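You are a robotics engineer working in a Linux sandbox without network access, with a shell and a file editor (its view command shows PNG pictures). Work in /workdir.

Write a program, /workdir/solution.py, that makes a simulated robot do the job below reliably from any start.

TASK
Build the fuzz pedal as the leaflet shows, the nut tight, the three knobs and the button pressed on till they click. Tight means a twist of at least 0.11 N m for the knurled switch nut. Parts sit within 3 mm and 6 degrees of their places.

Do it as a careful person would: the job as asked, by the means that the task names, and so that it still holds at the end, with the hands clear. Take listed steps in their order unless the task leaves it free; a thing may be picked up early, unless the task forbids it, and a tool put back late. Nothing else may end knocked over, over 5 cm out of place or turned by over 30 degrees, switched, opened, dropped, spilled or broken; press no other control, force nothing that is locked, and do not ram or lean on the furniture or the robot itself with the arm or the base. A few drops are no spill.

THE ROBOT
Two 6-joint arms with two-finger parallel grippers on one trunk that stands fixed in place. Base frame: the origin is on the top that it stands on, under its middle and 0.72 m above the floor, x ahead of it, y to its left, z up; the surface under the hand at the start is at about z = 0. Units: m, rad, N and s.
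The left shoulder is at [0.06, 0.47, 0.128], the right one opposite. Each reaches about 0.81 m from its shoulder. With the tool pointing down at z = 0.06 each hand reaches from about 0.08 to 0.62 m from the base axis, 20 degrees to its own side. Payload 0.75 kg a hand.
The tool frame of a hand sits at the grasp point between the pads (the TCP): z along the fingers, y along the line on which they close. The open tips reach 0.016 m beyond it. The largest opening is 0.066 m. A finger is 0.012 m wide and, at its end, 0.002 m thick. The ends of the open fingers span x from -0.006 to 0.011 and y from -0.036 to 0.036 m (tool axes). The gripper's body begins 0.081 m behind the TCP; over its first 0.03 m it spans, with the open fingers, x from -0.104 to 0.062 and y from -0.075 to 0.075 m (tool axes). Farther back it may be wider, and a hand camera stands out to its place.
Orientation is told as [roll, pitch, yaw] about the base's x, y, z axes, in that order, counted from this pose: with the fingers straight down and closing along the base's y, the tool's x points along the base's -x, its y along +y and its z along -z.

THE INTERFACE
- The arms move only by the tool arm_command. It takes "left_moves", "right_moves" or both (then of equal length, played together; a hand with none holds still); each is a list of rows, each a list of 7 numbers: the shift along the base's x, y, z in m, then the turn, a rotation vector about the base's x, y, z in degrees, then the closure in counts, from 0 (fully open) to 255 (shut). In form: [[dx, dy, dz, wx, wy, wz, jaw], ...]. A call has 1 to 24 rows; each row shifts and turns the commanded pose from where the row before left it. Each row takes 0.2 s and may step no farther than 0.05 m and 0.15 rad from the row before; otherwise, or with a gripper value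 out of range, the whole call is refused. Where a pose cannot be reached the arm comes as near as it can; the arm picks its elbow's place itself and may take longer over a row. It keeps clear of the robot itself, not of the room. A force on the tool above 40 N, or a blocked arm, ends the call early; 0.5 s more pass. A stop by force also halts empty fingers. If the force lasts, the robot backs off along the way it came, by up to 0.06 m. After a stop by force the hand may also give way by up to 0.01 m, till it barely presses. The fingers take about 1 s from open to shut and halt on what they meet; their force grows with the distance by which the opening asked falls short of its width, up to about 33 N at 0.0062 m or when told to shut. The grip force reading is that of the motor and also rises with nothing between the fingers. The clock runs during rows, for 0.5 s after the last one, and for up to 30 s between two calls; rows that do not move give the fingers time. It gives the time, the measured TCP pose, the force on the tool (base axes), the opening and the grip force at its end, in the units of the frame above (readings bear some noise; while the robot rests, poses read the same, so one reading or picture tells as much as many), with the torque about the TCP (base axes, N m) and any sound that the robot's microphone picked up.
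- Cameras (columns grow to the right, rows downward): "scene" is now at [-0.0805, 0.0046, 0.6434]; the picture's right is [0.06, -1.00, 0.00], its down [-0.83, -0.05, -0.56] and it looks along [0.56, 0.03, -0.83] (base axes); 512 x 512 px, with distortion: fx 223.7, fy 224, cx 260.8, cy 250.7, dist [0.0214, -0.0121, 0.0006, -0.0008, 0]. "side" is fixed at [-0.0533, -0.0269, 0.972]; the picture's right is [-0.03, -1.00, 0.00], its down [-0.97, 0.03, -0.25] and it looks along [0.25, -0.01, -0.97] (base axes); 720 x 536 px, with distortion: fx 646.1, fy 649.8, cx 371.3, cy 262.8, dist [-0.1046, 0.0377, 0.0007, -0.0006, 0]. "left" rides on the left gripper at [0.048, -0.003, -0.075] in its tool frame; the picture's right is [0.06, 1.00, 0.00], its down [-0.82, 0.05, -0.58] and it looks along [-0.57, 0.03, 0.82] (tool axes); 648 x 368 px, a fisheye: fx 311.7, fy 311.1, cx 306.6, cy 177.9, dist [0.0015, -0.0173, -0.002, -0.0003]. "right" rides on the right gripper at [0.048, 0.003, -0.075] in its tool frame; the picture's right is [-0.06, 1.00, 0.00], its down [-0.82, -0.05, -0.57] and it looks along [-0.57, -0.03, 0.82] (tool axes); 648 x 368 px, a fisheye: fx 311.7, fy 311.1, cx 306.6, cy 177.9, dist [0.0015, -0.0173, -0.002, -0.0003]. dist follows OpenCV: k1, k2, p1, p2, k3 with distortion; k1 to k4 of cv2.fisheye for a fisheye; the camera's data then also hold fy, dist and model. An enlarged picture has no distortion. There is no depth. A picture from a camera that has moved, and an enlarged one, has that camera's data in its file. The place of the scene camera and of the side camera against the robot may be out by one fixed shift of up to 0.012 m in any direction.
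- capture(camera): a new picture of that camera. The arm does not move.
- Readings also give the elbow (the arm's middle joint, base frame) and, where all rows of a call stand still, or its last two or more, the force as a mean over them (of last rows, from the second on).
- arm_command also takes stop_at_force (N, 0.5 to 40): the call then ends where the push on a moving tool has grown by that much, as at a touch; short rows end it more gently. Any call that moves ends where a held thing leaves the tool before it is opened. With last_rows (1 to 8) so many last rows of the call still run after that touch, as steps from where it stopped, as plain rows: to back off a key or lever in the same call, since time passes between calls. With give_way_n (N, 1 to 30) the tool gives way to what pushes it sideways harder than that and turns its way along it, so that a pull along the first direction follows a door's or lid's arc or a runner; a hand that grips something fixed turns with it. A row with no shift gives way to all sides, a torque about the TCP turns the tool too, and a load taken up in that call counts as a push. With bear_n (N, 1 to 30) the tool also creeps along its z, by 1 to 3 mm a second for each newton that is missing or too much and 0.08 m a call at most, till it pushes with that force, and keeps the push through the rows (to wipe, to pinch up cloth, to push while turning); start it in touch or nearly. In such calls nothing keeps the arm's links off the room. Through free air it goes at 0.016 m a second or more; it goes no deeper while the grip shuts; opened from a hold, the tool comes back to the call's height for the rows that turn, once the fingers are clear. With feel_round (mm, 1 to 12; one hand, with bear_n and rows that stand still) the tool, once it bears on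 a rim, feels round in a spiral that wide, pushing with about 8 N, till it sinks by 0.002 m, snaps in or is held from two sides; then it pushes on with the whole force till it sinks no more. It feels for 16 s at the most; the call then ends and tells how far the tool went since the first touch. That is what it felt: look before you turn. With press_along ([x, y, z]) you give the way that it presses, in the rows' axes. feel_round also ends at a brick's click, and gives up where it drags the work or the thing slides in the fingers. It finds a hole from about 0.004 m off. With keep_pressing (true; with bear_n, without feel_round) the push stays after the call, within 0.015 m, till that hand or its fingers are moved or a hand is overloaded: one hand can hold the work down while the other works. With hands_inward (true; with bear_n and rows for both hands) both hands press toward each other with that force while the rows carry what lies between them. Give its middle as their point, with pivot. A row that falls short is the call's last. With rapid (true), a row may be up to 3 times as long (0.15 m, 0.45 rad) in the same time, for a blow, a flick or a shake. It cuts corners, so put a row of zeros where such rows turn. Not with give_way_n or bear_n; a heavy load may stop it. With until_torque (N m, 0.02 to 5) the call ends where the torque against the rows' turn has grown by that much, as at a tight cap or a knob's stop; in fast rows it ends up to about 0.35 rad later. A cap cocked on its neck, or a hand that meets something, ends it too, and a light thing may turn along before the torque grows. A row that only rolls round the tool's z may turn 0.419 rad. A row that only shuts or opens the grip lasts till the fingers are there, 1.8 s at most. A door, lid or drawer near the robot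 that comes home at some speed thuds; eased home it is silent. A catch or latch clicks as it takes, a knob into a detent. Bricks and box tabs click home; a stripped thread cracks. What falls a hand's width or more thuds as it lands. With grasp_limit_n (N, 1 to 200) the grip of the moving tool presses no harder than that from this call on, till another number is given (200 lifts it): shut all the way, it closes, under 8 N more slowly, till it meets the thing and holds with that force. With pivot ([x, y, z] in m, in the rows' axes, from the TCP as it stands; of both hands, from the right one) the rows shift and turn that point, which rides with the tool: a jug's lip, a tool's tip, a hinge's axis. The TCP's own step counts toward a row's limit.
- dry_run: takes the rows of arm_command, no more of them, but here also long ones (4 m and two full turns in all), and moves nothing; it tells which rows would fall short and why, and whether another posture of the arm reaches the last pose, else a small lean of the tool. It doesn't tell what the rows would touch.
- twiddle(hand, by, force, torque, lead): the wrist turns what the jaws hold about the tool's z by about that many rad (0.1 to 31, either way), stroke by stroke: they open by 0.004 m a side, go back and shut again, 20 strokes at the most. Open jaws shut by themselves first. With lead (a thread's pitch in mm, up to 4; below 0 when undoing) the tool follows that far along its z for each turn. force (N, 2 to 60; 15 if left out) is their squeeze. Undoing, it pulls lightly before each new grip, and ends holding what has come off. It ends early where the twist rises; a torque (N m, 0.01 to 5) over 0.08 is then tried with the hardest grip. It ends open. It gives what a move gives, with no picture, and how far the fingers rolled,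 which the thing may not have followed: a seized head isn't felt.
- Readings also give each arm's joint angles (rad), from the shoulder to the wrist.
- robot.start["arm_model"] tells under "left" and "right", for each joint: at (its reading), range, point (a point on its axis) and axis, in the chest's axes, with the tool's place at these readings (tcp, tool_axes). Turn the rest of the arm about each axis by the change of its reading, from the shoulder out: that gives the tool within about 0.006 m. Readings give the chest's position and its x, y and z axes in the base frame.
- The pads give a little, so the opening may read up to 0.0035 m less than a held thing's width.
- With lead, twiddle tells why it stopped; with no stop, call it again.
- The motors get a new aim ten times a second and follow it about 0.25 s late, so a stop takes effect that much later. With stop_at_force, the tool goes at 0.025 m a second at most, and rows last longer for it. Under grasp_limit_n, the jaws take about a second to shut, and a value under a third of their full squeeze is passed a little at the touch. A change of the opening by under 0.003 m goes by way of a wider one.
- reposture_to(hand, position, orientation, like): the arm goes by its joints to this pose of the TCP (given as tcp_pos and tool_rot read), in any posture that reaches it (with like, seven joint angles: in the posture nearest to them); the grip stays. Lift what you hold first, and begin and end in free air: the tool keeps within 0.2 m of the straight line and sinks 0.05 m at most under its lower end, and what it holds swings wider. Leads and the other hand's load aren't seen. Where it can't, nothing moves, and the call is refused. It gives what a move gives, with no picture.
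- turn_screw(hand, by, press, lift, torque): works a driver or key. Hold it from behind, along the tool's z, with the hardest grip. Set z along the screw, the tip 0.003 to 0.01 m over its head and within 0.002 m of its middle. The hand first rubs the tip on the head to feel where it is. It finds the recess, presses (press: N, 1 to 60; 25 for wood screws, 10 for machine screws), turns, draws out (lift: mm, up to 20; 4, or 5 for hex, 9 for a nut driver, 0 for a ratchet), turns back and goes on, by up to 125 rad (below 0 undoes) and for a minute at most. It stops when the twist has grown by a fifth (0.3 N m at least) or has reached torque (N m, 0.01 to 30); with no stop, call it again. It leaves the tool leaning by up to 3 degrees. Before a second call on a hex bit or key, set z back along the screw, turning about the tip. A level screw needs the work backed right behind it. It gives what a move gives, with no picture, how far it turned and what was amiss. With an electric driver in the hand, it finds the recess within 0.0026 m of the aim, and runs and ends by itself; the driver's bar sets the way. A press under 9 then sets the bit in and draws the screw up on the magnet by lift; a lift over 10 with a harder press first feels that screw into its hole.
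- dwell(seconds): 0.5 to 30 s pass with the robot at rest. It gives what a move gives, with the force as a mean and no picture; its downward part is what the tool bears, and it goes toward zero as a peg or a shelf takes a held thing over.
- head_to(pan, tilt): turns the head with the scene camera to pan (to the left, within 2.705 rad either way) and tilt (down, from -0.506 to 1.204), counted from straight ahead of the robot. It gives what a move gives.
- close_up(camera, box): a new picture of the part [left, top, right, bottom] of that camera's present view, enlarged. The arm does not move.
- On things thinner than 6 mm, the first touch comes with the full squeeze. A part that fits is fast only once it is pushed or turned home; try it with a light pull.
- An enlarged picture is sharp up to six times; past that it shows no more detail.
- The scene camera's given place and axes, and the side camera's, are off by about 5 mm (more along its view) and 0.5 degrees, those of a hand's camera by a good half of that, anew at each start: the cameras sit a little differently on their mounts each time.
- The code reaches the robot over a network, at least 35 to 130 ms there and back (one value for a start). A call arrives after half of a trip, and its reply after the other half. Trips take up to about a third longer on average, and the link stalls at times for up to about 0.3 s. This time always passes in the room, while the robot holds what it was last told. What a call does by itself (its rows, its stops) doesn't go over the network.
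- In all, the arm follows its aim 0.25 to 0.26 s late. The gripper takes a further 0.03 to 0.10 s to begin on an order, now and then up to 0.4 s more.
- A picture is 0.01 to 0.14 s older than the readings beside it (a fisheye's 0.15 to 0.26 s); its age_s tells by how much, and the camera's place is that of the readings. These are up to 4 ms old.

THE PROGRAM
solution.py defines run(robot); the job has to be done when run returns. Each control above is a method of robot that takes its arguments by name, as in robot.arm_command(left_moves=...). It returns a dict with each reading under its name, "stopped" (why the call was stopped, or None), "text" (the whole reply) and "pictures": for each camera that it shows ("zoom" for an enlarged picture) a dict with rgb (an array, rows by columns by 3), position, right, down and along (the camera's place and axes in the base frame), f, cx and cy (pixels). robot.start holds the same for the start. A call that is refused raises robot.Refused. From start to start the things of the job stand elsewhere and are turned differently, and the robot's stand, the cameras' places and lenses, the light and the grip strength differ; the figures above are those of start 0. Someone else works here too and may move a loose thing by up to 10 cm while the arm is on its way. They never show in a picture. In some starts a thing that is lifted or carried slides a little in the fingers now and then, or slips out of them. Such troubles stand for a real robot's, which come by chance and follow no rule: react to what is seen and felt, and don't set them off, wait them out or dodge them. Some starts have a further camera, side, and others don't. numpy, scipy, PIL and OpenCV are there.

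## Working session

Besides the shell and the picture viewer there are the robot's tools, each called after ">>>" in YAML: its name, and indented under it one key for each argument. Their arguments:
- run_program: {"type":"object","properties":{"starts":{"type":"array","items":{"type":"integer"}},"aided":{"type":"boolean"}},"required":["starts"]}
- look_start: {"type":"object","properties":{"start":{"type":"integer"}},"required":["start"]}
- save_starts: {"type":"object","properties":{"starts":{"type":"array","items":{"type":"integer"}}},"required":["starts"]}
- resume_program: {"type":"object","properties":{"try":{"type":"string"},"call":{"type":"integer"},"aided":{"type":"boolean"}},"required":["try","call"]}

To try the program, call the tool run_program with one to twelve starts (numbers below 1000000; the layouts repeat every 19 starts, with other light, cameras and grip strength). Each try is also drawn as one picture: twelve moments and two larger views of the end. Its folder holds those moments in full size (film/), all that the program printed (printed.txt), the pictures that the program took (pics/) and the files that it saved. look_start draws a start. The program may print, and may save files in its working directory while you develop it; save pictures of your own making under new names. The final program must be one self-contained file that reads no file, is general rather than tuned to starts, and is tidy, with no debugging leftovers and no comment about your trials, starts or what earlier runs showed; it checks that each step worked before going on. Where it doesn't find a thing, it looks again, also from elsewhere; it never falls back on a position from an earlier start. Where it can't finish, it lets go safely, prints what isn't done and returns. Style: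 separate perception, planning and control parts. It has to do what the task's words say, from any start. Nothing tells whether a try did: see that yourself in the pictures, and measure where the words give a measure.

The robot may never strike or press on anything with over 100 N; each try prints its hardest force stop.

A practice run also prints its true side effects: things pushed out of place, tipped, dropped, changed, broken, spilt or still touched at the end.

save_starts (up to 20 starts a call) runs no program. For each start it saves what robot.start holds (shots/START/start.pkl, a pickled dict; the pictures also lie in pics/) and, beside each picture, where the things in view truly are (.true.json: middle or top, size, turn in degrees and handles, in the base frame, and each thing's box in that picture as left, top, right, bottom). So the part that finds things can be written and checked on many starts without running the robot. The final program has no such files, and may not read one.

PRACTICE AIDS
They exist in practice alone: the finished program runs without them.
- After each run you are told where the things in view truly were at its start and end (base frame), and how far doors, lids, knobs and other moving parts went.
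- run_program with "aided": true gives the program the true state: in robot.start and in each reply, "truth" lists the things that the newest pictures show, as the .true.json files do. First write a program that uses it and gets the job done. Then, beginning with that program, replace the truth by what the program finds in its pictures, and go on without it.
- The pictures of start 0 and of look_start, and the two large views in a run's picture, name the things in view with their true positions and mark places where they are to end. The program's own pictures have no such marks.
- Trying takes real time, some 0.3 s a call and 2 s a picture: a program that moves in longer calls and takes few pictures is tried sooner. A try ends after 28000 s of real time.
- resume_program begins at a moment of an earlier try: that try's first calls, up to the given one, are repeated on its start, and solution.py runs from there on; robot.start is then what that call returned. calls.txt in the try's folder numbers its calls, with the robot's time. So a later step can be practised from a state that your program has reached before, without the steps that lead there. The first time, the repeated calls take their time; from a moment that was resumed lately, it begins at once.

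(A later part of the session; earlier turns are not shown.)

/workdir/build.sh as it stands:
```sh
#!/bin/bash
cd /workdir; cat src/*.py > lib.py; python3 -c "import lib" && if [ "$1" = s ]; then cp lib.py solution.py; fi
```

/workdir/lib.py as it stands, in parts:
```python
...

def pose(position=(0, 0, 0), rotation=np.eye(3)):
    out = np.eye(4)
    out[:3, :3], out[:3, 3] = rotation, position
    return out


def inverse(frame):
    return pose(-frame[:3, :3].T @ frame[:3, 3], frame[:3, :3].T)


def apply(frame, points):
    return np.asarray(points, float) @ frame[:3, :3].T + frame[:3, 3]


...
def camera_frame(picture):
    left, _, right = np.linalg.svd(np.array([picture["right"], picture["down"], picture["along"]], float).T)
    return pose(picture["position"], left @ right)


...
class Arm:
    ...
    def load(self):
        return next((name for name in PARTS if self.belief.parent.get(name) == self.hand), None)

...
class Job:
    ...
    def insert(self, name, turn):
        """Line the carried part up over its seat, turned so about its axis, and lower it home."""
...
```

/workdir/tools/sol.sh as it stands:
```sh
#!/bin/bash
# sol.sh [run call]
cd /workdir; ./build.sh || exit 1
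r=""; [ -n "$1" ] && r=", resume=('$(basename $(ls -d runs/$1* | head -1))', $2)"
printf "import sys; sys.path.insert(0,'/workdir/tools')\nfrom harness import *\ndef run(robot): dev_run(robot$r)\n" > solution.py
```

```bash
cd /workdir && sed -n 231,640p src/80_steps.py
```

```text
        if not self.watch_pedal(name):
            self.belief.shapes.pop("base")
            self.survey_due = True
            raise Trouble("the pedal is not where it was seen")

    def lies_flat(self, name, under=None, height=0.0):
        information = np.diag(np.array([0, 0, 1 / (0.4 * MM), 1 / (0.2 * DEG), 1 / (0.2 * DEG), 0]) ** 2)
        self.belief.observe(name, under, shifted(levelled(self.belief.pose(name, under)), height * EZ), information)

    # ---- taking and setting down

    def base_lies_badly(self):
        belief = self.belief
        cost = place_cost(belief, Room(belief, ["base", *belief.riders("base")]), "base", belief.pose("base"))[0]
        return tilt_of(belief.pose("base")) > 7 * DEG or (cost > 2 and cost > free_places(belief, "base", 1)[0].cost + 2.5)

    def prepare_base(self):
        """Leave the base where it is if both hands can work on it there, else take it up."""
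        belief = self.belief
        if self.base_lies_badly():
            self.pick("base")
            return
        for hand in sorted(HANDS, key=self.handicaps(1).get):
            cost, _, tool = self.lookout("base", {hand: 0})
            if cost < 10:
                self.use(hand).travel(tool)
                self.look_over("base")
                if self.base_lies_badly():
                    return
        belief.shapes["switch"] = switch_shape(Shape(0.8))
        belief.place("switch", "base", pose(), spread(0.05 * MM, 0.05 * DEG))
        self.done.add("base")

    def seat(self, name):
        """Where a part belongs."""
        if name in SHAFTS:
            return self.belief.pose("board") @ inverse(seat_of("board")) @ seat_of(name)
        return self.belief.pose("base") @ seat_of(name)

    def goals(self, name):
        """Where a part may be set down: its seat if its turn has come, or else a place on the mat for a new grip."""
        if name == "base":
            return free_places(self.belief, name, 12)
        part, tilt = PARTS[name], tilt_of(self.belief.pose(name))
        goals = []
        if name == self.remaining()[0] and "base" in self.belief.shapes and tilt < 40 * DEG:
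            any_turn = part.round or (name in SHAFTS and name in self.survey.rough)
            seat = shifted(self.seat(name), (name in RINGS) * part.stops[-1][0] * MM * EZ)
            goals += [Goal(frame, 0, True) for frame in spun(seat, range(0, 360, 15) if any_turn else (0,))]
        for place in free_places(self.belief, name, 2):
            turned = spun(place.frame, range(0, 360, 180 if name in LARGE else 45))
            goals += [Goal(frame, 7 + place.cost) for frame in turned]
            if tilt > 110 * DEG:
                goals += [Goal(frame @ resting(name, roll), 12 + place.cost) for frame in turned for roll in (90, -90)]
        return goals

    def handicaps(self, other_hand_cost):
        return {hand: other_hand_cost * (hand != self.arm.hand) for hand in HANDS}

    def plan_grasp(self, name, other_hand_cost):
        return choose_grasp(self.belief, name, self.goals(name), self.handicaps(other_hand_cost), self.failed_grasps[name])

    def pick(self, name):
        belief = self.belief
        grasp = self.plan_grasp(name, 0.2)
        for _ in range(2):
            if grasp is None:
                _, hand, *tools = self.lookout(name, self.handicaps(0.2))
            else:
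                hand, tools = grasp.hand, [backed(belief.pose(name) @ grasp.tool, back) for back in (0.075, 0.06, 0.045)]
            self.use(hand).opening = FULL_OPENING if grasp is None else grasp.opening
            with self.trying(name, grasp):
                self.arm.travel(*tools)
            self.inspect(name)
            if name not in ("base", *CLICKING) and name == self.remaining()[0] and self.take_as_placed(name):
                return
            grasp = self.plan_grasp(name, 2.0)
            if grasp is None:
                raise self.forget(name, "cannot be taken as it seems to lie")
            if grasp.hand == hand:
                break
        with self.trying(name, grasp):
            self.take(name, grasp)

    @contextlib.contextmanager
    def trying(self, name, grasp):
        """Remember a grasp as one to avoid if trouble comes of it."""
        try:
            yield
        except Trouble:
            self.failed_grasps[name] += [grasp] if grasp else []
            raise

    def take(self, name, grasp):
        arm, belief = self.use(grasp.hand), self.belief
        planned = belief.pose(name) @ grasp.tool

        def tool(back):
            change = offset(planned, belief.pose(name) @ grasp.tool)
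            if np.linalg.norm(change[:3]) > 0.025 or np.linalg.norm(change[3:]) > 25 * DEG:
                raise Trouble(f"the {PARTS[name].label} does not lie as it seemed to")
            return backed(belief.pose(name) @ grasp.tool, back)

        arm.opening = grasp.opening
        clear = 0.024 - apply(inverse(grasp.tool), belief.shapes[name].corners())[:, 2].min()
        arm.travel(tool(clear + 0.01))
        self.inspect(name)
        arm.settle(tool(clear), 1.2 * MM, 4 * MM, 1.5 * DEG)
        arm.glide(tool(0.002))
        self.watch(name)
        arm.settle(tool(0), 1.0 * MM, 1.3 * MM, 1.2 * DEG, tries=5)
        arm.set_jaws(0)
        if abs(arm.width - grasp.width + 1) > 3.5:
            arm.opening = grasp.opening
            raise self.forget(name, "is not well between the fingers")
        arm.held_width = arm.width
        belief.attach(name, arm.hand)
        belief.loosen(name, spread(1.0 * MM, 3 * DEG))
        arm.withdraw(0.04 * EZ)

    def deliver(self, name):
        """Take the carried part to its seat or, where this grip does not allow that, to a free place."""
        arm, belief = self.arm, self.belief
        if arm.width < arm.held_width - 5:
            raise Trouble(f"the {PARTS[name].label} is slipping")
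        goals = self.goals(name) if self.watch(name) else []
        goal = choose_goal(Room(belief), belief.true_chain(arm.hand), belief.pose(arm.hand, name), round(arm.width), goals, {})[1]
        if goal is None:
            self.set_down(name, self.as_it_hangs(name))
        elif goal.is_seat:
            self.insert(name, yaw_of(inverse(self.seat(name)) @ goal.frame))
        else:
            self.set_down(name, goal.frame)

    def as_it_hangs(self, name):
        """The pose in which the carried part, or a fingertip, meets the mat at a free place under an upright hand."""
        tool = pose(free_places(self.belief, name, 1)[0].frame[:3, 3], ready_pose(self.arm.hand)[:3, :3])
        lowest = apply(tool, self.arm.balls()[:, :3])[:, 2].min()
        return shifted(tool, -lowest * EZ) @ self.belief.pose(name, self.arm.hand)

    def holding_at(self, frame, height):
        """The tool pose that holds the carried part this high over a pose."""
        return shifted(frame, height * EZ) @ inverse(self.belief.pose(self.arm.load, self.arm.hand))

    def height_over(self, frame):
        return self.belief.pose(self.arm.load)[2, 3] - frame[2, 3]

    def lower(self, frame, lowest):
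        """Bring the carried part down in short steps, to this height or a click; returns False if it is held up."""
        arm, clicks, stalls = self.arm, self.arm.clicks, 0
        for _ in range(16):
            height = self.height_over(frame)
            if height < lowest + 1 * MM or arm.clicks > clicks:
                return True
            if stalls > 1:
                break
            arm.glide(self.holding_at(frame, max(height - 3.5 * MM, lowest - 0.5 * MM)))
            stalls += (height - self.height_over(frame) < 2 * MM) * int(max(arm.push, 0) / arm.TOUCH)
        return False

    def release(self, name, parent):
        arm = self.arm
        arm.ease()
        arm.set_jaws(min(arm.width + 7, FULL_OPENING))
        self.belief.attach(name, parent)
        arm.withdraw(-0.045 * arm.tool[:3, 2])

    def set_down(self, name, frame, anyhow=False):
        self.arm.travel(self.holding_at(frame, 0.035))
        self.watch(name)
        self.arm.glide(self.holding_at(frame, 0.01))
        self.lower(frame, -0.015)
        if self.height_over(frame) > 8 * MM and not anyhow:
            self.survey_due = True
            raise Trouble(f"something lies where the {PARTS[name].label} was to go")
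        self.release(name, None)
        self.belief.loosen(name, spread(2 * MM, 5 * DEG))
        self.belief.shapes[name] = plain_shape(name)
        self.survey.rough.add(name)
        self.inspect(name)

    # ---- fitting

    def insert(self, name, turn):
        """Line the carried part up over its seat, turned so about its axis, and lower it home."""
        arm, part = self.arm, PARTS[name]

        def seat():
            return self.seat(name) @ pose(rotation=rot(turn * EZ))

        first = part.stops[0][0] * MM
        hover = self.holding_at(seat(), max(first + 0.016, 0.07 - part.seat[2] * MM))
        if name == "shell":     # from straight above it would hide the pedal from the camera
            aside = 0.075 * hover[:3, 1] * np.sign(hover[:2, 1] @ (arm.chain.points[0] - hover[:3, 3])[:2])
            arm.travel(*(shifted(hover, side * aside + rise * EZ) for rise in (0, 0.025) for side in (1, -1)))
        else:
            arm.travel(hover)
        self.find_pedal(name)
        self.watch(name)
        if name == "shell":
            arm.travel(self.holding_at(seat(), 0.066))
        clicks, self.nut_ways = arm.clicks, []
        for _ in range(4):
            arm.glide(self.holding_at(seat(), first + 0.002))
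            if all(self.line_up(name, seat, *stop) for stop in np.array(part.stops) * MM) and self.bring_home(name, seat):
                self.release(name, "base")
                self.check_seat(name, arm.clicks > clicks)
                return
            arm.withdraw((first + 0.014 - self.height_over(seat())) * EZ)
            self.check_hold(name, seat)
        raise Trouble(f"the {part.label} does not go on")

    def check_hold(self, name, seat):
        self.watch_pedal(name)
        if not self.watch(name) or lean_cost(self.holding_at(seat(), 0)) > 4:
            raise Trouble(f"the {PARTS[name].label} has shifted in the fingers")

    def line_up(self, name, seat, height, tolerance):
        """Hold the carried part this high over its seat, as both are seen from there; returns False if it is held up."""
        if not self.lower(seat(), height + 1 * MM):
            return False
        for _ in range(1 if tolerance > 0.5 * MM else 4):
            self.check_hold(name, seat)
            if self.arm.settle(self.holding_at(seat(), height), tolerance, 2 * MM, 1.2 * DEG, tries=6):
                break
        return True

    def bring_home(self, name, seat):
        """Lower the lined-up part, feeling round where it is held up; returns whether it may be let go."""
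        arm, clicks = self.arm, self.arm.clicks
        if name in RINGS:
            return True
        if not self.lower(seat(), 4 * MM) and name in ("shell", *CLICKING):
            arm.bear(8, feel_round=3)
        if arm.clicks == clicks:
            if not self.watch(name) or tilt_of(self.belief.pose(name, "base")) > 5 * DEG:
                return False        # it has caught on something and tips in the fingers
            self.lower(seat(), -8 * MM)
        if name in ("battery", "shell") and self.watch(name) and self.height_over(seat()) > 2 * MM:
            arm.bear(8, feel_round=2)       # it stands on one of the base's ribs
        if arm.clicks == clicks and name in CLICKING and self.height_over(seat()) < 5 * MM:
            arm.bear(12)
        return arm.clicks > clicks or (self.watch(name) and self.height_over(seat()) < 2.5 * MM)

    def misfit(self, name):
        """How far a part is beside its seat, above it, and turned from it."""
        between = inverse(self.seat(name)) @ self.belief.pose(name)
        angle = tilt_of(between) if PARTS[name].round else np.linalg.norm(rotvec(between[:3, :3]))
        return np.hypot(*between[:2, 3]), between[2, 3], angle

    def take_as_placed(self, name):
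        """Count a part to the pedal if it sits as it should, short of screwing or pressing it home."""
        aside, above, angle = self.misfit(name)
        allowed = {"nut": 7.5, **dict.fromkeys(CLICKING, 5)}.get(name, 1.8) * MM
        sits = aside < 2.6 * MM and -3 * MM < above < allowed and angle < (8 if PARTS[name].round else 5) * DEG
        self.belief.attach(name, "base" if sits else None)
        if sits and name not in ("nut", *CLICKING):
            self.lies_flat(name, "base", PARTS[name].seat[2] * MM)
            self.done.add(name)
        return sits

    def check_seat(self, name, clicked):
        """See whether a part that was let go sits as it should; if not, it counts as loose again."""
        belief = self.belief
        self.watch_pedal(name)
        if name in RINGS:
            sink = belief.pose(name)[2, 3] - self.seat(name)[2, 3] - (0.0055 if name == "nut" else 0)
            belief.restate(name, inverse(belief.pose(name)) @ shifted(belief.pose(name), -sink * EZ))
            belief.loosen(name, spread(np.array([1, 1, 4]) * MM, 4 * DEG))
        seen = self.watch(name) or (name in RINGS and self.arm.camera.find_among(name, cocked(belief.pose("base"))))
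        if clicked and name in CLICKING and self.misfit(name)[1] < 2.5 * MM:
            self.done.add(name)
        elif not seen:
            raise self.forget(name, "is not to be seen on the pedal")
        elif not self.take_as_placed(name):
            print(f"the {PARTS[name].label} does not sit right; taking it up again")

    def upright_tool(self, name, height):
        """The hand that best stands upright on a part's axis with its pads at this height over the seat, and its pose."""
        tools = spun(shifted(self.seat(name), height * EZ) @ pose(rotation=DOWN), range(0, 360, 30))
        return choose_stance(self.belief, [tool @ pose(-PADS) for tool in tools], self.ROUND_NUT * (name == "nut"),
                             self.handicaps(0.5), [name, "base", "switch"])[1:]

    def press_home(self, name):
        """Press on a knob or the button with the shut fingertips till it clicks."""
        hand, tool = self.upright_tool(name, PARTS[name].shape.bounds()[1][2] + 0.005)
        arm = self.use(hand)
        arm.opening = 2
        arm.travel(backed(tool, 0.025))
        self.find_pedal(name)
        hand, tool = self.upright_tool(name, PARTS[name].shape.bounds()[1][2] + 0.005)
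        arm.settle(backed(tool, 0.005))
        clicks = arm.clicks
        for force in (8, 15, 25):
            if arm.clicks == clicks:
                arm.send([], still=12, bear_n=force)
        arm.opening = 40
        arm.withdraw(0.035 * EZ)
        self.find_pedal(name)
        if arm.clicks > clicks or (self.watch(name) and self.misfit(name)[1] < 1.2 * MM):
            self.done.add(name)
        else:
            self.belief.attach(name, None)

    # ---- the nut

    def nut_stance(self, height):
        """The tool pose, at the present turn of the hand, this far over a grip on the nut."""
        place = np.r_[self.seat("nut")[:2, 3], self.belief.pose("nut")[2, 3] + 0.018 + height]
        return pose(place, rot(yaw_of(self.arm.tool @ pose(rotation=DOWN)) * EZ) @ DOWN)

    def take_nut(self):
        """From above the nut, wind the wrist back and grip it; returns how high it stands over its seat."""
        arm, belief = self.arm, self.belief
        arm.wind_back()
        self.find_pedal("nut")
        belief.loosen("nut", spread(np.array([0, 0, 1]) * MM, 0))
        if not self.watch("nut"):
            raise Trouble("the nut is not to be seen")
        if self.misfit("nut")[1] < 6.5 * MM:    # it is round the bush
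            centred = seat_of("nut") @ pose(rotation=rot(yaw_of(belief.local["nut"]) * EZ))
            belief.observe("nut", "base", centred, np.diag(np.array([1, 1, 0, 0, 0, 0]) / (0.2 * MM) ** 2))
        arm.settle(self.nut_stance(0.01), 2 * MM, 8 * MM, 2 * DEG)
        arm.glide(self.nut_stance(0.001))
        self.watch("nut")
        arm.settle(self.nut_stance(0), 0.8 * MM, 1.0 * MM, 1.0 * DEG, tries=6)
        arm.set_jaws(0)
        if not self.grips_nut():
            raise Trouble("the nut is not well between the fingers")
        return self.misfit("nut")[1]

    def grips_nut(self):
        return abs(self.arm.width - PARTS["nut"].grips[0].width + 1.5) < 2.5

    def leave_nut(self):
        """Open the fingers and lift them over the nut."""
        arm = self.arm
        arm.ease()
        arm.set_jaws(self.ROUND_NUT)
        arm.glide(shifted(arm.tool, 0.014 * EZ))

    def screw_nut(self):
        """Run the nut down its thread and tighten it.

        Rubbing can pass for the twist of a tight nut, and the gap under it is too fine to go by
        alone. So it counts as tight only when it has been given more turns than the gap had room
        for and has then held fast in three strokes running, or has been given far more.
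        """
        hand, tool = self.upright_tool("nut", 0.016)
        arm = self.use(hand)
        arm.opening = self.ROUND_NUT
        arm.travel(backed(tool, 0.025))
        for _ in range(20):
            gap = self.take_nut()
            if gap > 1.5 * MM or not self.nut_ways:
                self.nut_ways = [*self.nut_ways[-2:], gap]
            way = np.median(self.nut_ways)
            if way > 1.0 * MM:
                angle = min(5.4, 2 * np.pi * (way - 0.3 * MM) / self.PITCH)
                arm.roll(angle, bear_n=3)
            else:
                angle = self.tighten()
            self.nut_ways = [way - self.PITCH * angle / (2 * np.pi) for way in self.nut_ways]
            self.short_strokes = self.short_strokes + 1 if angle < 1.6 else 0
            self.leave_nut()
            if np.median(self.nut_ways) < (-0.6 if self.short_strokes >= 3 else -1.6) * MM:
                self.done.add("nut")
                arm.withdraw(0.03 * EZ)
                self.find_pedal("nut")
                return
        raise Trouble("the nut does not run down")

    def tighten(self):
        """One stroke in short steps, bearing down so that the pedal stays put; returns its angle.

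        It ends early where the twist stays high, the pads roll off the nut or the pedal turns along.
        """
        arm, step = self.arm, 0.3
        bearing = {"bear_n": self.bearing, "keep_pressing": True, "press_along": arm.square_push().tolist()}
        arm.send([], still=8, **bearing)
        twists = [0.0]
        while len(twists) < 15:
            before = arm.tool
            stopped = arm.roll(step, 0.06, **bearing)
            twists.append(arm.torque[2])
            walked = len(twists) > 2 and np.hypot(*(arm.tool - before)[:2, 3]) > 2 * MM
            lasting = np.mean(twists[-2:])
            if stopped or walked or not self.grips_nut() or lasting > 0.34:
                break
            if lasting > 0.15 and arm.camera.turn_of("shell") > 8 * DEG:
                self.bearing = min(self.bearing + 4, 28)
                break
        if self.grips_nut():
            arm.send([], still=3, bear_n=2, press_along=bearing["press_along"])
        return step * (len(twists) - 1)


def run(robot):
    job = Job(robot)
    try:
        job.build()
    except (Trouble, robot.Refused) as trouble:
        print(trouble)
    finally:
        job.let_go()
    left_over = [PARTS[name].label for name in job.remaining()]
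    print("not done: " + ", ".join(left_over) if left_over else "the pedal is built")
```

```bash
cd /workdir && cat tools/harness.py; cat tools/sum.sh tools/lg.sh tools/nut.py tools/mont.py tools/ed.py tools/off.py
```

```text
"""Dev-only: logging, overlays, checkpoints."""
import sys, os, pickle, time, traceback; sys.path.insert(0,'/workdir'); sys.path.insert(0,'/workdir/tools')
import lib
from lib import *
from viz import overlay
np.set_printoptions(linewidth=200,suppress=True,precision=2)
TRUE={'base':'pedal base','battery':'block battery','board':'circuit board','shell':'pedal shell','washer':'nylon washer','nut':'knurled switch nut','button':'footswitch button','red':'red pedal knob','cream':'cream pedal knob','blue':'blue pedal knob'}
LOG=open('log.txt','w'); os.makedirs('ov',exist_ok=True)
def log(*a): print(f'[{P.n}]',*a,file=LOG,flush=True)
class Proxy:
    n=0; truth={}; t=0
    def bind(s,robot): s.r=robot; s.start=robot.start; s.Refused=robot.Refused; s.note(robot.start); return s
    def note(s,r):
        s.t=r.get('t',s.t)
        for t in r.get('truth') or []:
            if isinstance(t,dict):
                o=s.truth.get(t['name']); s.truth[t['name']]=t
                if o and t['name'] not in TRUE.values() and (np.abs(np.subtract(o['centre'],t['centre'])).max()>.0015 or abs((o['yaw']-t['yaw']+180)%360-180)>1.5): log('!! moved',t['name'],o['centre'],o['yaw'],'->',t['centre'],t['yaw'])
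    def __getattr__(s,k):
        if k.startswith('__') or k in('r','start','Refused'): raise AttributeError(k)
        def call(**kw):
            r=getattr(s.r,k)(**kw); s.n+=1; s.note(r)
            if k not in('close_up','capture'):
                h=kw.get('hand') or ('left' if 'left_moves' in kw else 'right'); rows=kw.get(h+'_moves')
                o={a:b for a,b in kw.items() if not a.endswith('moves')}
                extra=[l for l in r['text'].split('\n') if l.strip() and not l.startswith(('t:','left_','right_','chest','head pan','left joints','right joints'))]
                log(f"t={r['t']:.0f}",k if k!='arm_command' else '',h[0],len(rows or ()),(np.sum(rows,0)[:3]*1000).round(1) if rows else '',o or '','p',(np.array(r[h+'_tcp_pos'])*1000).round(1),'F',r[h+'_force'],'Tz',r[h+'_torque'][2],'w',round(r[h+'_gripper_width']*1000,1),r[h+'_finger_force'],r['stopped'] or '',' | '.join(extra)[:400])
            return r
        return call
    def __reduce__(s): return (getP,())
P=Proxy()
def getP(): return P
def mmdeg(e): return np.r_[e[:3]/MM,e[3:]/DEG].round(1)
_fit=HandCamera.fit; _look=HandCamera.look; ITEMS=[]
def fit(self,view,name,*a,**k):
    t=time.time(); prior=self.belief.pose(name,self.name); sd=np.sqrt(np.diag(self.belief.doubt(name,self.name))); bl=self.blockers(name); f=_fit(self,view,name,*a,**k)
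    log('   fit',name,f'{f.score:.2f} {f.support:.0f} chi {self.surprise(name,f):.0f} f{view.f:.0f}','innov',mmdeg(offset(prior,f.seen)),'sd',mmdeg(sd),f'{time.time()-t:.1f}s')
    if ITEMS and ITEMS[0][0] is not view: ITEMS.clear()
    ITEMS.append((view,self.belief.shapes[name],f.seen,bl,f'{name} {f.score:.2f}'))
    cv2.imwrite(f'ov/{P.n:03d}.jpg',overlay(view,[i[1:4] for i in ITEMS],text=f'{P.n} '+' '.join(i[4] for i in ITEMS)))
    return f
HandCamera.fit=fit
_cg=lib.choose_grasp
def cg(belief,name,*a,**k):
    t=time.time(); g=_cg(belief,name,*a,**k)
    log("   grasp",name,None if g is None else (g.hand,f"cost {g.cost:.1f} open {g.opening:.0f} z in part",g.tool[:3,2].round(2),"cam side",(belief.pose(name)@g.tool)[:2,0].round(1)),f"{time.time()-t:.1f}s"); return g
lib.choose_grasp=cg
MOVES=[]; _send=Arm.send
def send(self,aims,still=0,sense=np.zeros(6),**o):
    rec=dict(h=self.hand,q0=self.angles.copy(),a0=self.aim.copy(),aims=np.array(aims),still=still,o=o,load=self.load,sag=self.friction.sag.copy(),drag=self.friction.drag.copy(),n=P.n)
    try: return _send(self,aims,still,sense,**o)
    finally:
        rec.update(q1=self.angles.copy(),F=self.force,T=self.torque,push=self.push,stop=self.reply['stopped']); pickle.dump(rec,MOVEF); MOVEF.flush()
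        if self.push>2: log(f'   push {self.push:.1f}')
MOVEF=open('moves.pkl','wb'); Arm.send=send
def checkpoint(job,tag,extra=None):
    st=P.start; P.start=None
    pickle.dump((job,extra,P.n),open(f'cp_{tag}.pkl','wb')); P.start=st; log('== checkpoint',tag); print('cp',tag,P.n)
def restore(run,tag):
    job,extra,P.n=pickle.load(open(f'/workdir/runs/{run}/cp_{tag}.pkl','rb')); return job,extra
def true_pose(name):
    t=P.truth[TRUE[name]]; T=pose(t['centre'],rot(EZ*t['yaw']*DEG)); return T@pose([-.001*(name=='battery'),0,-t['size'][2]/2]),t['tilt']
def fake_survey(job,names=None):
    P.head_to(pan=0.0,tilt=1.1); P.capture(camera='scene'); B=job.belief; rng=np.random.default_rng(0)
    for n in names or PARTS:
        if TRUE[n] not in P.truth: print('no truth',n); continue
        T,tilt=true_pose(n); B.shapes[n]=PARTS[n].shape; B.place(n,None,T,spread(3*MM,np.array([1+tilt,1+tilt,3])*DEG))
    if names: return
    ex=spread(.1*MM,.01*DEG)
    for n,k,sh in(('knob tray','knob board',tray_shape(170,130)),('case tray','case board',tray_shape(200,180))):
        t=P.truth[k]; B.shapes[n]=sh; B.place(n,None,pose([*t['centre'][:2],0],rot(EZ*t['yaw']*DEG)),ex)
    B.shapes['mic']=pillar((33,215,350),(28,350,470)); B.place('mic',None,pose([*P.truth['boom microphone']['centre'][:2],0]),ex)
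    B.shapes['leaflets']=leaflet_shape(); B.place('leaflets',None,pose([P.truth['pedal leaflet']['centre'][0]-.1,0,0]),ex)
def rel(job,n):
    B=job.belief; return mmdeg(offset(B.pose('base')@seat_of(n),B.pose(n)))
def true_rel(n):
    return mmdeg(offset(true_pose('base')[0]@seat_of(n),true_pose(n)[0])),true_pose(n)[1],P.truth[TRUE[n]]['foot_top_z']
def calib(job):
    B=job.belief
    for h in HANDS: log('   calib',h,'bias',(B.local[h+' bias']*1000).round(),'flange',mmdeg(offset(pose(),B.local[h])),'sd',mmdeg(np.sqrt(np.diag(B.covariance[B.block[h],B.block[h]]))),'cam',(B.local[h+' camera'][:3,3]*1000).round(1))
# ---- tracing of the job
def trace(cls,*names):
    for n in names:
        def mk(n,f):
            def g(self,*a,**k):
                log('>>',n,*[x for x in a if isinstance(x,str)]); r=f(self,*a,**k)
                if isinstance(r,(bool,np.bool_,float)): log('<<',n,r if isinstance(r,(bool,np.bool_)) else round(r*1000,2))
                return r
            return g
        setattr(cls,n,mk(n,getattr(cls,n)))
trace(Job,'pick','deliver','set_down','insert','press_home','screw_nut','take_nut','tighten','recover','search','prepare_base','take_stock','get_bearings','clear_view')
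trace(HandCamera,'recognise','find_among')
def wrapm(cls,n):
    def deco(h):
        f=getattr(cls,n); setattr(cls,n,lambda self,*a,**k:h(f,self,*a,**k))
    return deco
def tr(n):
    try: e,t,z=true_rel(n); return f'true {e} tilt {t}'
    except KeyError: return ''
@wrapm(Job,'lower')
def _(f,s,frame,lowest):
    n=s.arm.load; log('   lower from',mmdeg(offset(frame,s.belief.pose(n)))); r=f(s,frame,lowest); log('   lower to' if r else '   lower to HELD',round(lowest*1000,1),mmdeg(offset(frame,s.belief.pose(n)))); return r
@wrapm(Job,'line_up')
def _(f,s,n,seat,h,tol):
    r=f(s,n,seat,h,tol); log('   lined up',n,r,mmdeg(offset(seat(),s.belief.pose(n))),tr(n)); return r
@wrapm(Job,'tighten')
def _(f,s):
    r=f(s); log('== seat fast',r<1.6,round(r,1),'way',round(np.median(s.nut_ways)*1000,2),'bear',s.bearing,tr('nut')); return r
@wrapm(HandCamera,'colour_of')
def _(f,s,v,n,seen):
    r=f(s,v,n,seen); log('   colour',n,r); return r
@wrapm(Arm,'roll')
def _(f,s,*a,**k):
    r=f(s,*a,**k)
    try: log('   roll',round(a[0],2),'Tz',s.torque[2],'nut',(P.truth[TRUE['nut']]['yaw']-P.truth[TRUE['base']]['yaw'])%360,'base',P.truth[TRUE['base']]['yaw'],P.truth[TRUE['base']]['centre'])
    except KeyError: pass
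    return r
@wrapm(HandCamera,'turn_of')
def _(f,s,n):
    r=f(s,n); log('   turn of',n,round(r/DEG,1)); return r
@wrapm(Job,'check_seat')
def _(f,s,n,clicked):
    try: f(s,n,clicked)
    finally: log('== seat',n,'clicked',clicked,mmdeg(offset(s.seat(n),s.belief.pose(n))),tr(n),n in s.done)
@wrapm(Job,'advance')
def _(f,s,n):
    if STOP[0] and STOP[0](s,n): raise Abort
    st=P.start; P.start=None; pickle.dump((s,None,P.n),open(f'cp_{P.n}.pkl','wb')); P.start=st; log('== step',n,f't={P.t:.0f}')
    try: f(s,n)
    except Exception as e: log('!! trouble',repr(e)); raise
@wrapm(HandCamera,'any_way_round')
def _(f,s,view,n):
    t=time.time(); r=f(s,view,n); log('   any way',n,f'{r.score:.2f} tilt {tilt_of(s.belief.pose(s.name)@r.seen)/DEG:.0f} {time.time()-t:.1f}s')
    cv2.imwrite(f'ov/{P.n:03d}w.jpg',overlay(view,[(s.belief.shapes[n],r.seen,s.blockers(n))],text=f'{P.n} any {n} {r.score:.2f}')); return r
_pt=lib.pointer_turn
def pt(*a): r=_pt(*a); log('   pointer',np.round(r,2)); return r
lib.pointer_turn=pt
@wrapm(Survey,'update')
def _(f,s,table,*a):
    pickle.dump(([(v.rgb,v.f,v.centre,v.frame) for v in table.views],table.camera),open(f'map_{P.n}.pkl','wb'))
    t=time.time(); f(s,table,*a); B=s.belief
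    im=np.clip(np.exp(table.colour[...,2:]+np.dstack([table.colour[...,1],0*table.colour[...,0],table.colour[...,0]]))*100,0,255).astype(np.uint8)*table.known[...,None]
    im=np.ascontiguousarray(im[::-1,::-1]); out=[]
    for n in PARTS:
        if n in B.shapes:
            m=apply(B.pose(n),B.shapes[n].middle()); c=table.cells(m[None])[0]; cv2.putText(im,n,(int(1039-c[1]),int(639-c[0])),0,.45,(0,255,255),1)
            if TRUE[n] in P.truth: out.append(f"{n} {((m-P.truth[TRUE[n]]['centre'])*1000).round().astype(int)}")
        else: out.append(n+' MISSING')
    cv2.imwrite(f'ov/{P.n:03d}map.jpg',im); log('   survey',*out,f'{time.time()-t:.1f}s')
@wrapm(Survey,'find_microphone')
def _(f,s,d,margin,**k):
    sc=[]; sl=lib.slide
    def slide2(*a): r=sl(*a); sc.append(r[0]); return r
    lib.slide=slide2; t=time.time()
    try: f(s,d,margin,**k)
    finally: lib.slide=sl
    B=s.belief; log('   mic',f'{max(sc):.2f} median {np.median(sc):.2f}',(B.pose('microphone')[:2,3]*1000).round() if 'microphone' in B.shapes else None,'true',P.truth.get('boom microphone',{}).get('centre'),f'{time.time()-t:.1f}s')
@wrapm(HandCamera,'fit_level')
def _(f,s,view,n):
    r=f(s,view,n); log('   level',n,f'{r.score:.2f} {r.support:.0f} merit {r.merit:.0f} tilt {tilt_of(s.belief.pose(s.name)@r.seen)/DEG:.0f}'); return r
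STOP=[None]
_print=print
SAID=[]
class Abort(BaseException): pass
def lprint(*a):
    a=[str(x).replace('; the commanded pose is now the measured one','').replace('; trying again','') for x in a]
    _print(f'[{P.n}]',*a); log('PRINT',*a); SAID.append(a[0][:40])
    if SAID.count(SAID[-1])>=4 or len(SAID)>14 or P.n>1100: raise Abort
lib.print=lprint
def patch(job):
    job.__dict__.setdefault('has_bearings',True)
def dev_run(robot,resume=None):
    P.bind(robot); t=time.time()
    try:
        if resume:
            job,_=restore(*resume); patch(job); job.build(); job.let_go(); print(job.remaining())
        else: lib.run(P)
    except Abort: print('dev abort')
    except Exception: print(traceback.format_exc()[-900:]); log(traceback.format_exc())
    print(f'calls {P.n} t {P.t:.0f} real {time.time()-t:.0f}')
#!/bin/bash
# sum.sh run
for d in /workdir/runs/$1*; do echo "== $(basename $d)"; grep -aE "== seat fast|!! moved" $d/log.txt | sed 's/== seat fast//; s/ true.*\(\[.*\]\) tilt.*/ \1/; s/  */ /g' | cut -c1-130; grep -a "== step" $d/log.txt | awk '{printf "%s%s ", $1,substr($4,1,3)}'; echo; done
#!/bin/bash
# lg.sh run [from to] : events only, or full log between calls
d=$(ls -d /workdir/runs/$1* | head -1)
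if [ -z "$2" ]; then grep -E "== seat|PRINT|!!|any way|<< (take_nut|tighten)|lower to|grasp |>> (set_down|press_home|search)|pointer" $d/log.txt | cut -c1-170 | head -${N:-70}
else awk -v a=$2 -v b=$3 '{n=substr($1,2,length($1)-2)+0; if(n>=a&&n<=b)print}' $d/log.txt | sed -E 's/ +/ /g; s/\[ /[/g; s/ \]/]/g' | cut -c1-${W:-170}; fi
import sys,glob,re,numpy as np
for d in sorted(sum([glob.glob(f'/workdir/runs/{r}*') for r in sys.argv[1:]],[])):
    try: L=open(d+'/log.txt',errors='ignore').read().split('\n')
    except Exception: continue
    given=true=0; last=None; tot=[]; out=[]; st=None
    for l in L:
        m=re.search(r'<< take_nut (\S+)',l)
        if m: tot.append(float(m[1])+given/360); st=(given,true); gap=float(m[1])
        m=re.search(r' roll (\S+) Tz (\S+) nut (\S+)',l)
        if m:
            a,y=float(m[1])*57.3,float(m[3])
            if a>0:
                given+=a
                if last is not None: true+=(last-y+25)%360-25
            last=y
        m=re.search(r'== seat fast (\S+)',l)
        if m: out.append(f'{true:.0f}(+{true-st[1]:.0f}/{given-st[0]:.0f}{m[1][0]} g{gap:.1f})')
    if out: print(d[-11:],'tot',np.round(tot[:6],1),*out)
import sys, cv2, numpy as np
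def mont(files,out,cols=2,scale=1.0,label=True):
    ims=[cv2.imread(f) for f in files]
    ims=[cv2.resize(i,None,fx=scale,fy=scale,interpolation=cv2.INTER_AREA if scale<1 else cv2.INTER_CUBIC) for i in ims]
    h=max(i.shape[0] for i in ims); w=max(i.shape[1] for i in ims)
    rows=(len(ims)+cols-1)//cols
    M=np.zeros((rows*h,cols*w,3),np.uint8)
    for k,i in enumerate(ims):
        y,x=(k//cols)*h,(k%cols)*w
        M[y:y+i.shape[0],x:x+i.shape[1]]=i
        if label: cv2.putText(M,'/'.join(files[k].split('/')[-1:]),(x+3,y+14),0,0.45,(0,255,255),1)
    cv2.imwrite(out,M)
if __name__=='__main__':
    mont(sys.argv[4:],sys.argv[1],int(sys.argv[2]),float(sys.argv[3]))
def sub(p,*pairs):
    p='/workdir/'+p; s=open(p).read()
    if isinstance(pairs[0],str): pairs=[pairs]
    for a,b in pairs:
        assert a in s,(p,a[:60]); s=s.replace(a,b)
    open(p,'w').write(s)
def between(p,a,b,new):
    p='/workdir/'+p; s=open(p).read(); i=s.index(a); j=s.index(b,i) if b else len(s); open(p,'w').write(s[:i]+new+s[j:])
"""Offline access to checkpoints."""
import sys,os,tempfile; sys.path.insert(0,'/workdir/tools'); os.chdir(tempfile.mkdtemp())
from harness import *
import glob
def cp(run,n):
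    run=os.path.basename(glob.glob(f'/workdir/runs/{run}*')[0]); return restore(run,n)[0]
```

```bash
cd /workdir && ls runs/040_start38/pics | head -20; ls shots; ls shots/0 shots/0/pics; python3 - <<'E'
import json,glob
d=json.load(open(glob.glob('/workdir/shots/0/pics/*scene.true.json')[0]))
print(type(d))
for t in (d if isinstance(d,list) else d.get('things',d)):
    print(t if isinstance(t,str) else {k:v for k,v in t.items()})
E
```

```text
000_left.json
000_left.png
000_right.json
000_right.png
000_scene.json
000_scene.png
000_side.json
000_side.png
002_scene.json
002_scene.png
003_zoom.json
003_zoom.png
011_scene.json
011_scene.png
012_zoom.json
012_zoom.png
013_zoom.json
013_zoom.png
014_zoom.json
014_zoom.png
0
1
10
11
12
13
14
15
16
17
18
2
3
4
5
6
7
8
9
shots/0:
pics
start.pkl

shots/0/pics:
000_left.json
000_left.png
000_left.true.json
000_right.json
000_right.png
000_right.true.json
000_scene.json
000_scene.png
000_scene.true.json
000_side.json
000_side.png
000_side.true.json
<class 'dict'>
{'name': 'pedal base', 'centre': [0.178, -0.026, 0.029], 'size': [0.058, 0.112, 0.058], 'yaw': 69.0, 'tilt': 0, 'foot_top_z': [0.0, 0.058], 'box': [258, 279, 290, 321]}
{'name': 'block battery', 'centre': [0.26, 0.122, 0.014], 'size': [0.048, 0.026, 0.017], 'yaw': -4.0, 'tilt': 23, 'foot_top_z': [0.0, 0.027], 'box': [222, 263, 234, 279]}
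{'name': 'circuit board', 'centre': [0.121, 0.114, 0.022], 'size': [0.049, 0.044, 0.034], 'yaw': 174.0, 'tilt': 14, 'foot_top_z': [0.0, 0.043], 'box': [213, 305, 232, 326]}
{'name': 'pedal shell', 'centre': [0.087, 0.259, 0.02], 'size': [0.058, 0.112, 0.029], 'yaw': -113.0, 'tilt': 5, 'foot_top_z': [0.0, 0.04], 'box': [143, 300, 190, 351]}
{'name': 'nylon washer', 'centre': [0.16, -0.12, 0.017], 'size': [0.021, 0.02, 0.002], 'yaw': -90.0, 'tilt': 0, 'foot_top_z': [0.016, 0.019], 'box': [304, 302, 312, 308]}
{'name': 'knurled switch nut', 'centre': [0.361, -0.065, 0.004], 'size': [0.021, 0.02, 0.008], 'yaw': 97.0, 'tilt': 0, 'foot_top_z': [0.0, 0.008], 'box': [284, 245, 290, 252]}
{'name': 'footswitch button', 'centre': [0.076, 0.042, 0.006], 'size': [0.024, 0.024, 0.012], 'yaw': 155.0, 'tilt': 0, 'foot_top_z': [0.0, 0.012], 'box': [244, 329, 253, 340]}
{'name': 'blue pedal knob', 'centre': [0.132, -0.16, 0.016], 'size': [0.017, 0.017, 0.016], 'yaw': 103.0, 'tilt': 0, 'foot_top_z': [0.008, 0.024], 'box': [319, 312, 327, 320]}
{'name': 'red pedal knob', 'centre': [0.101, -0.262, 0.008], 'size': [0.017, 0.017, 0.016], 'yaw': -121.0, 'tilt': 0, 'foot_top_z': [0.0, 0.016], 'box': [357, 326, 366, 334]}
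{'name': 'cream pedal knob', 'centre': [0.358, 0.025, 0.008], 'size': [0.017, 0.017, 0.016], 'yaw': -82.0, 'tilt': 0, 'foot_top_z': [0.0, 0.016], 'box': [258, 244, 263, 251]}
{'name': 'boom microphone', 'centre': [0.38, -0.17, 0.287], 'size': [0.046, 0.046, 0.125], 'yaw': 90.0, 'tilt': 180, 'foot_top_z': [0.225, 0.35], 'box': [326, 155, 358, 202]}
{'name': 'pedal leaflet', 'centre': [0.504, -0.02, 0.133], 'size': [0.42, 0.193, 0.265], 'yaw': -90.0, 'tilt': 0, 'foot_top_z': [0.0, 0.265], 'box': [207, 139, 342, 240]}
{'name': 'knob board', 'centre': [0.19, -0.175, 0.008], 'size': [0.17, 0.13, 0.016], 'yaw': -90.0, 'tilt': 0, 'foot_top_z': [0.0, 0.016], 'box': [295, 277, 359, 322]}
{'name': 'case board', 'centre': [0.205, 0.23, 0.008], 'size': [0.2, 0.18, 0.016], 'yaw': -90.0, 'tilt': 0, 'foot_top_z': [0.0, 0.016], 'box': [147, 259, 227, 318]}
```

```bash
cd /workdir && python3 - <<'E'
import glob,cv2,numpy as np
fs=sorted(glob.glob('runs/040_*/pics/003_zoom.png'))+sorted(glob.glob('runs/039_*/pics/003_zoom.png'))
print(len(fs)); 
for f in fs: print(f,cv2.imread(f).shape)
E
python3 tools/mont.py v/leaf.jpg 3 0.7 runs/040_*/pics/003_zoom.png runs/039_start{8,10,13}/pics/003_zoom.png
```

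```text
14
runs/040_start25/pics/003_zoom.png (512, 512, 3)
runs/040_start31/pics/003_zoom.png (512, 512, 3)
runs/040_start38/pics/003_zoom.png (512, 512, 3)
runs/040_start39/pics/003_zoom.png (512, 512, 3)
runs/040_start40/pics/003_zoom.png (512, 512, 3)
runs/040_start41/pics/003_zoom.png (512, 512, 3)
runs/039_start10/pics/003_zoom.png (512, 512, 3)
runs/039_start12/pics/003_zoom.png (512, 512, 3)
runs/039_start13/pics/003_zoom.png (512, 512, 3)
runs/039_start14/pics/003_zoom.png (512, 512, 3)
runs/039_start17/pics/003_zoom.png (512, 512, 3)
runs/039_start27/pics/003_zoom.png (512, 512, 3)
runs/039_start31/pics/003_zoom.png (512, 512, 3)
runs/039_start8/pics/003_zoom.png (512, 512, 3)
```

View /workdir/v/leaf.jpg

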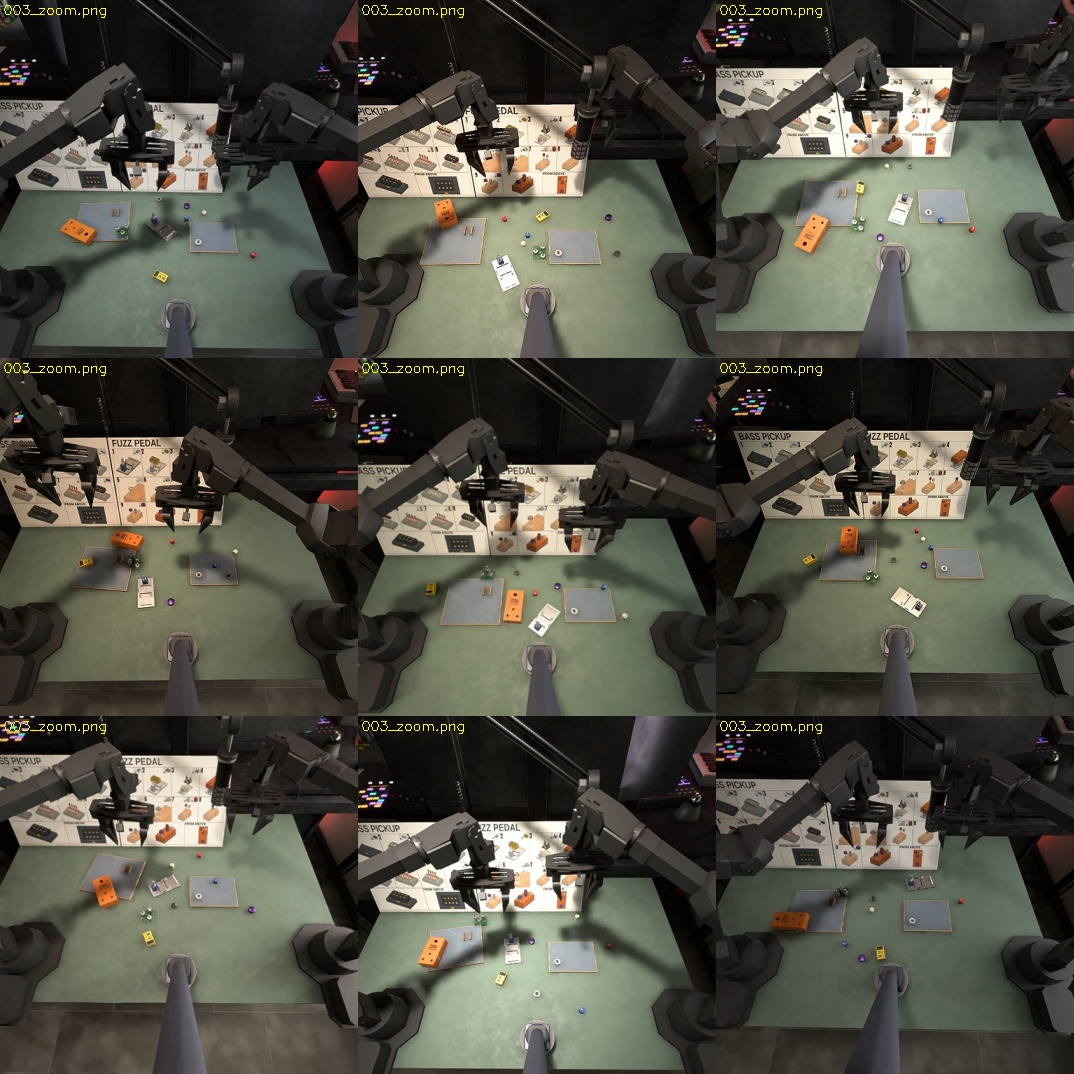

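```bash
cd /workdir && cat > /tmp/leaf.py <<'E'
import glob,cv2,numpy as np,json,re,sys
sys.path.insert(0,'/workdir')
from lib import *
best={}
for d in sorted(glob.glob('runs/0[23456]*_start*')):
    s=int(d.split('start')[1]); lay=s%19
    T=json.load(open(glob.glob(f'shots/{lay}/pics/*scene.true.json')[0]))
    T=T if isinstance(T,list) else T['things']
    lf=[t for t in T if t['name']=='pedal leaflet']
    if not lf: continue
    c=np.array(lf[0]['centre'])
    p=np.array([c[0]-0.097+0.018,c[1]-0.125,0.05])
    for f in sorted(glob.glob(d+'/pics/0[0-4]*_zoom.json')):
        j=json.load(open(f))
        if j['position'][2]<0.5: continue
        F=camera_frame(j); q=apply(inverse(F),p); uv=np.array([j['cx'],j['cy']])+j['f']*q[:2]/q[2]
        r=0.06*j['f']/q[2]
        if (uv>r*.7).all() and (uv<512-r*.7).all() and int(f.split('/')[-1][:3])>8:
            k=j['f']/q[2]
            if k>best.get(lay,(0,))[0]: best[lay]=(k,f,uv,r)
tiles=[]
for lay in sorted(best):
    k,f,uv,r=best[lay]; im=cv2.imread(f.replace('.json','.png'))
    t=cv2.resize(cv2.getRectSubPix(im,(int(2*r),int(2*r)),tuple(map(float,uv))),(240,240),interpolation=cv2.INTER_CUBIC)
    cv2.putText(t,str(lay),(3,18),0,.7,(0,0,255),2); tiles.append(t)
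print(sorted(best))
while len(tiles)%5: tiles.append(0*tiles[0])
cv2.imwrite('v/leaf.jpg',np.vstack([np.hstack(tiles[i:i+5]) for i in range(0,len(tiles),5)]))
E
python3 /tmp/leaf.py
```

```text
[0, 1, 2, 3, 4, 5, 6, 7, 8, 9, 10, 12, 13, 14, 15, 16, 17, 18]
```

View /workdir/v/leaf.jpg

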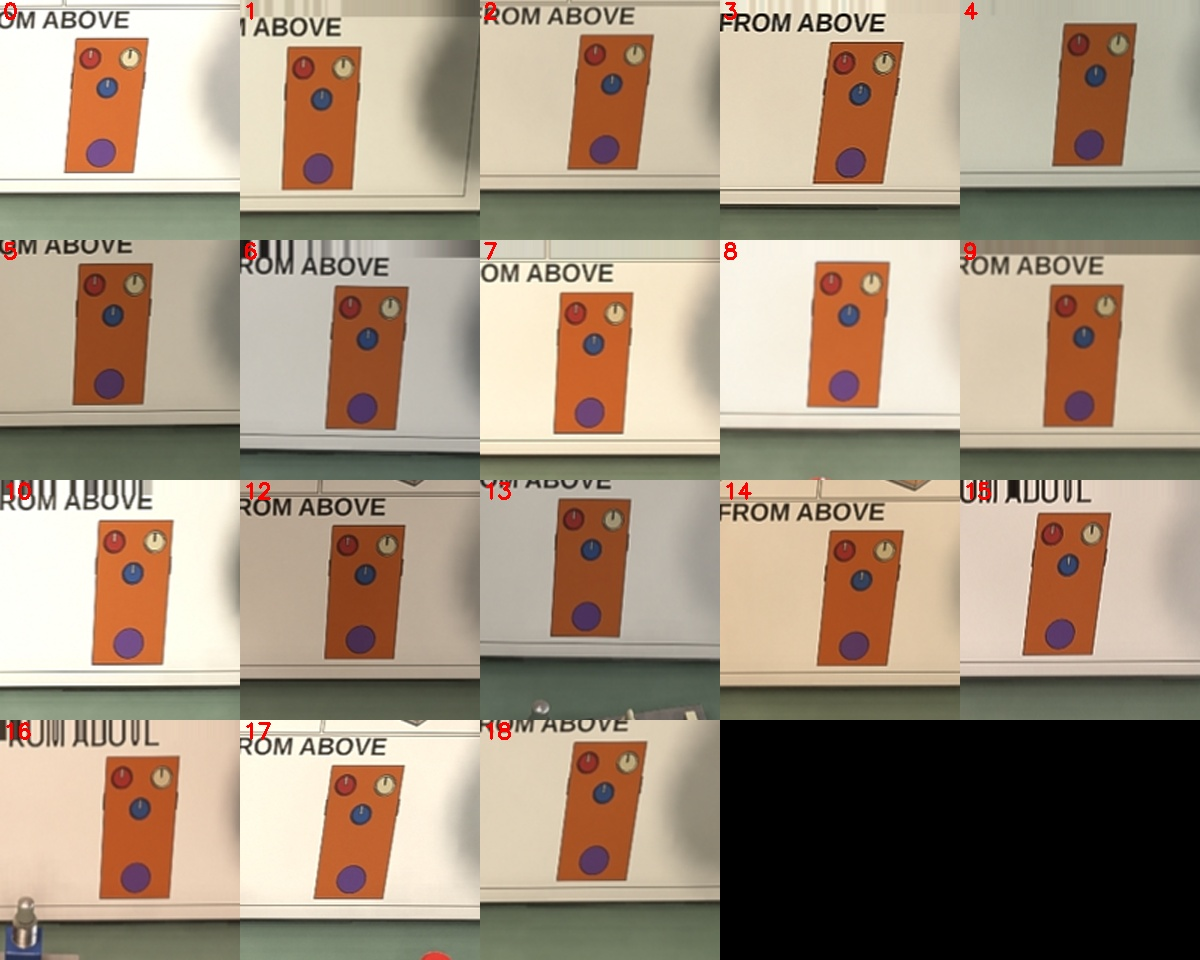

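```bash
cd /workdir && tools/sol.sh && cat solution.py && df -h /workdir | tail -1 && du -sh runs
```

```text
import sys; sys.path.insert(0,'/workdir/tools')
from harness import *
def run(robot): dev_run(robot)
/dev/vda        252G  9.1G   73G  12% /
7.6G	runs
```

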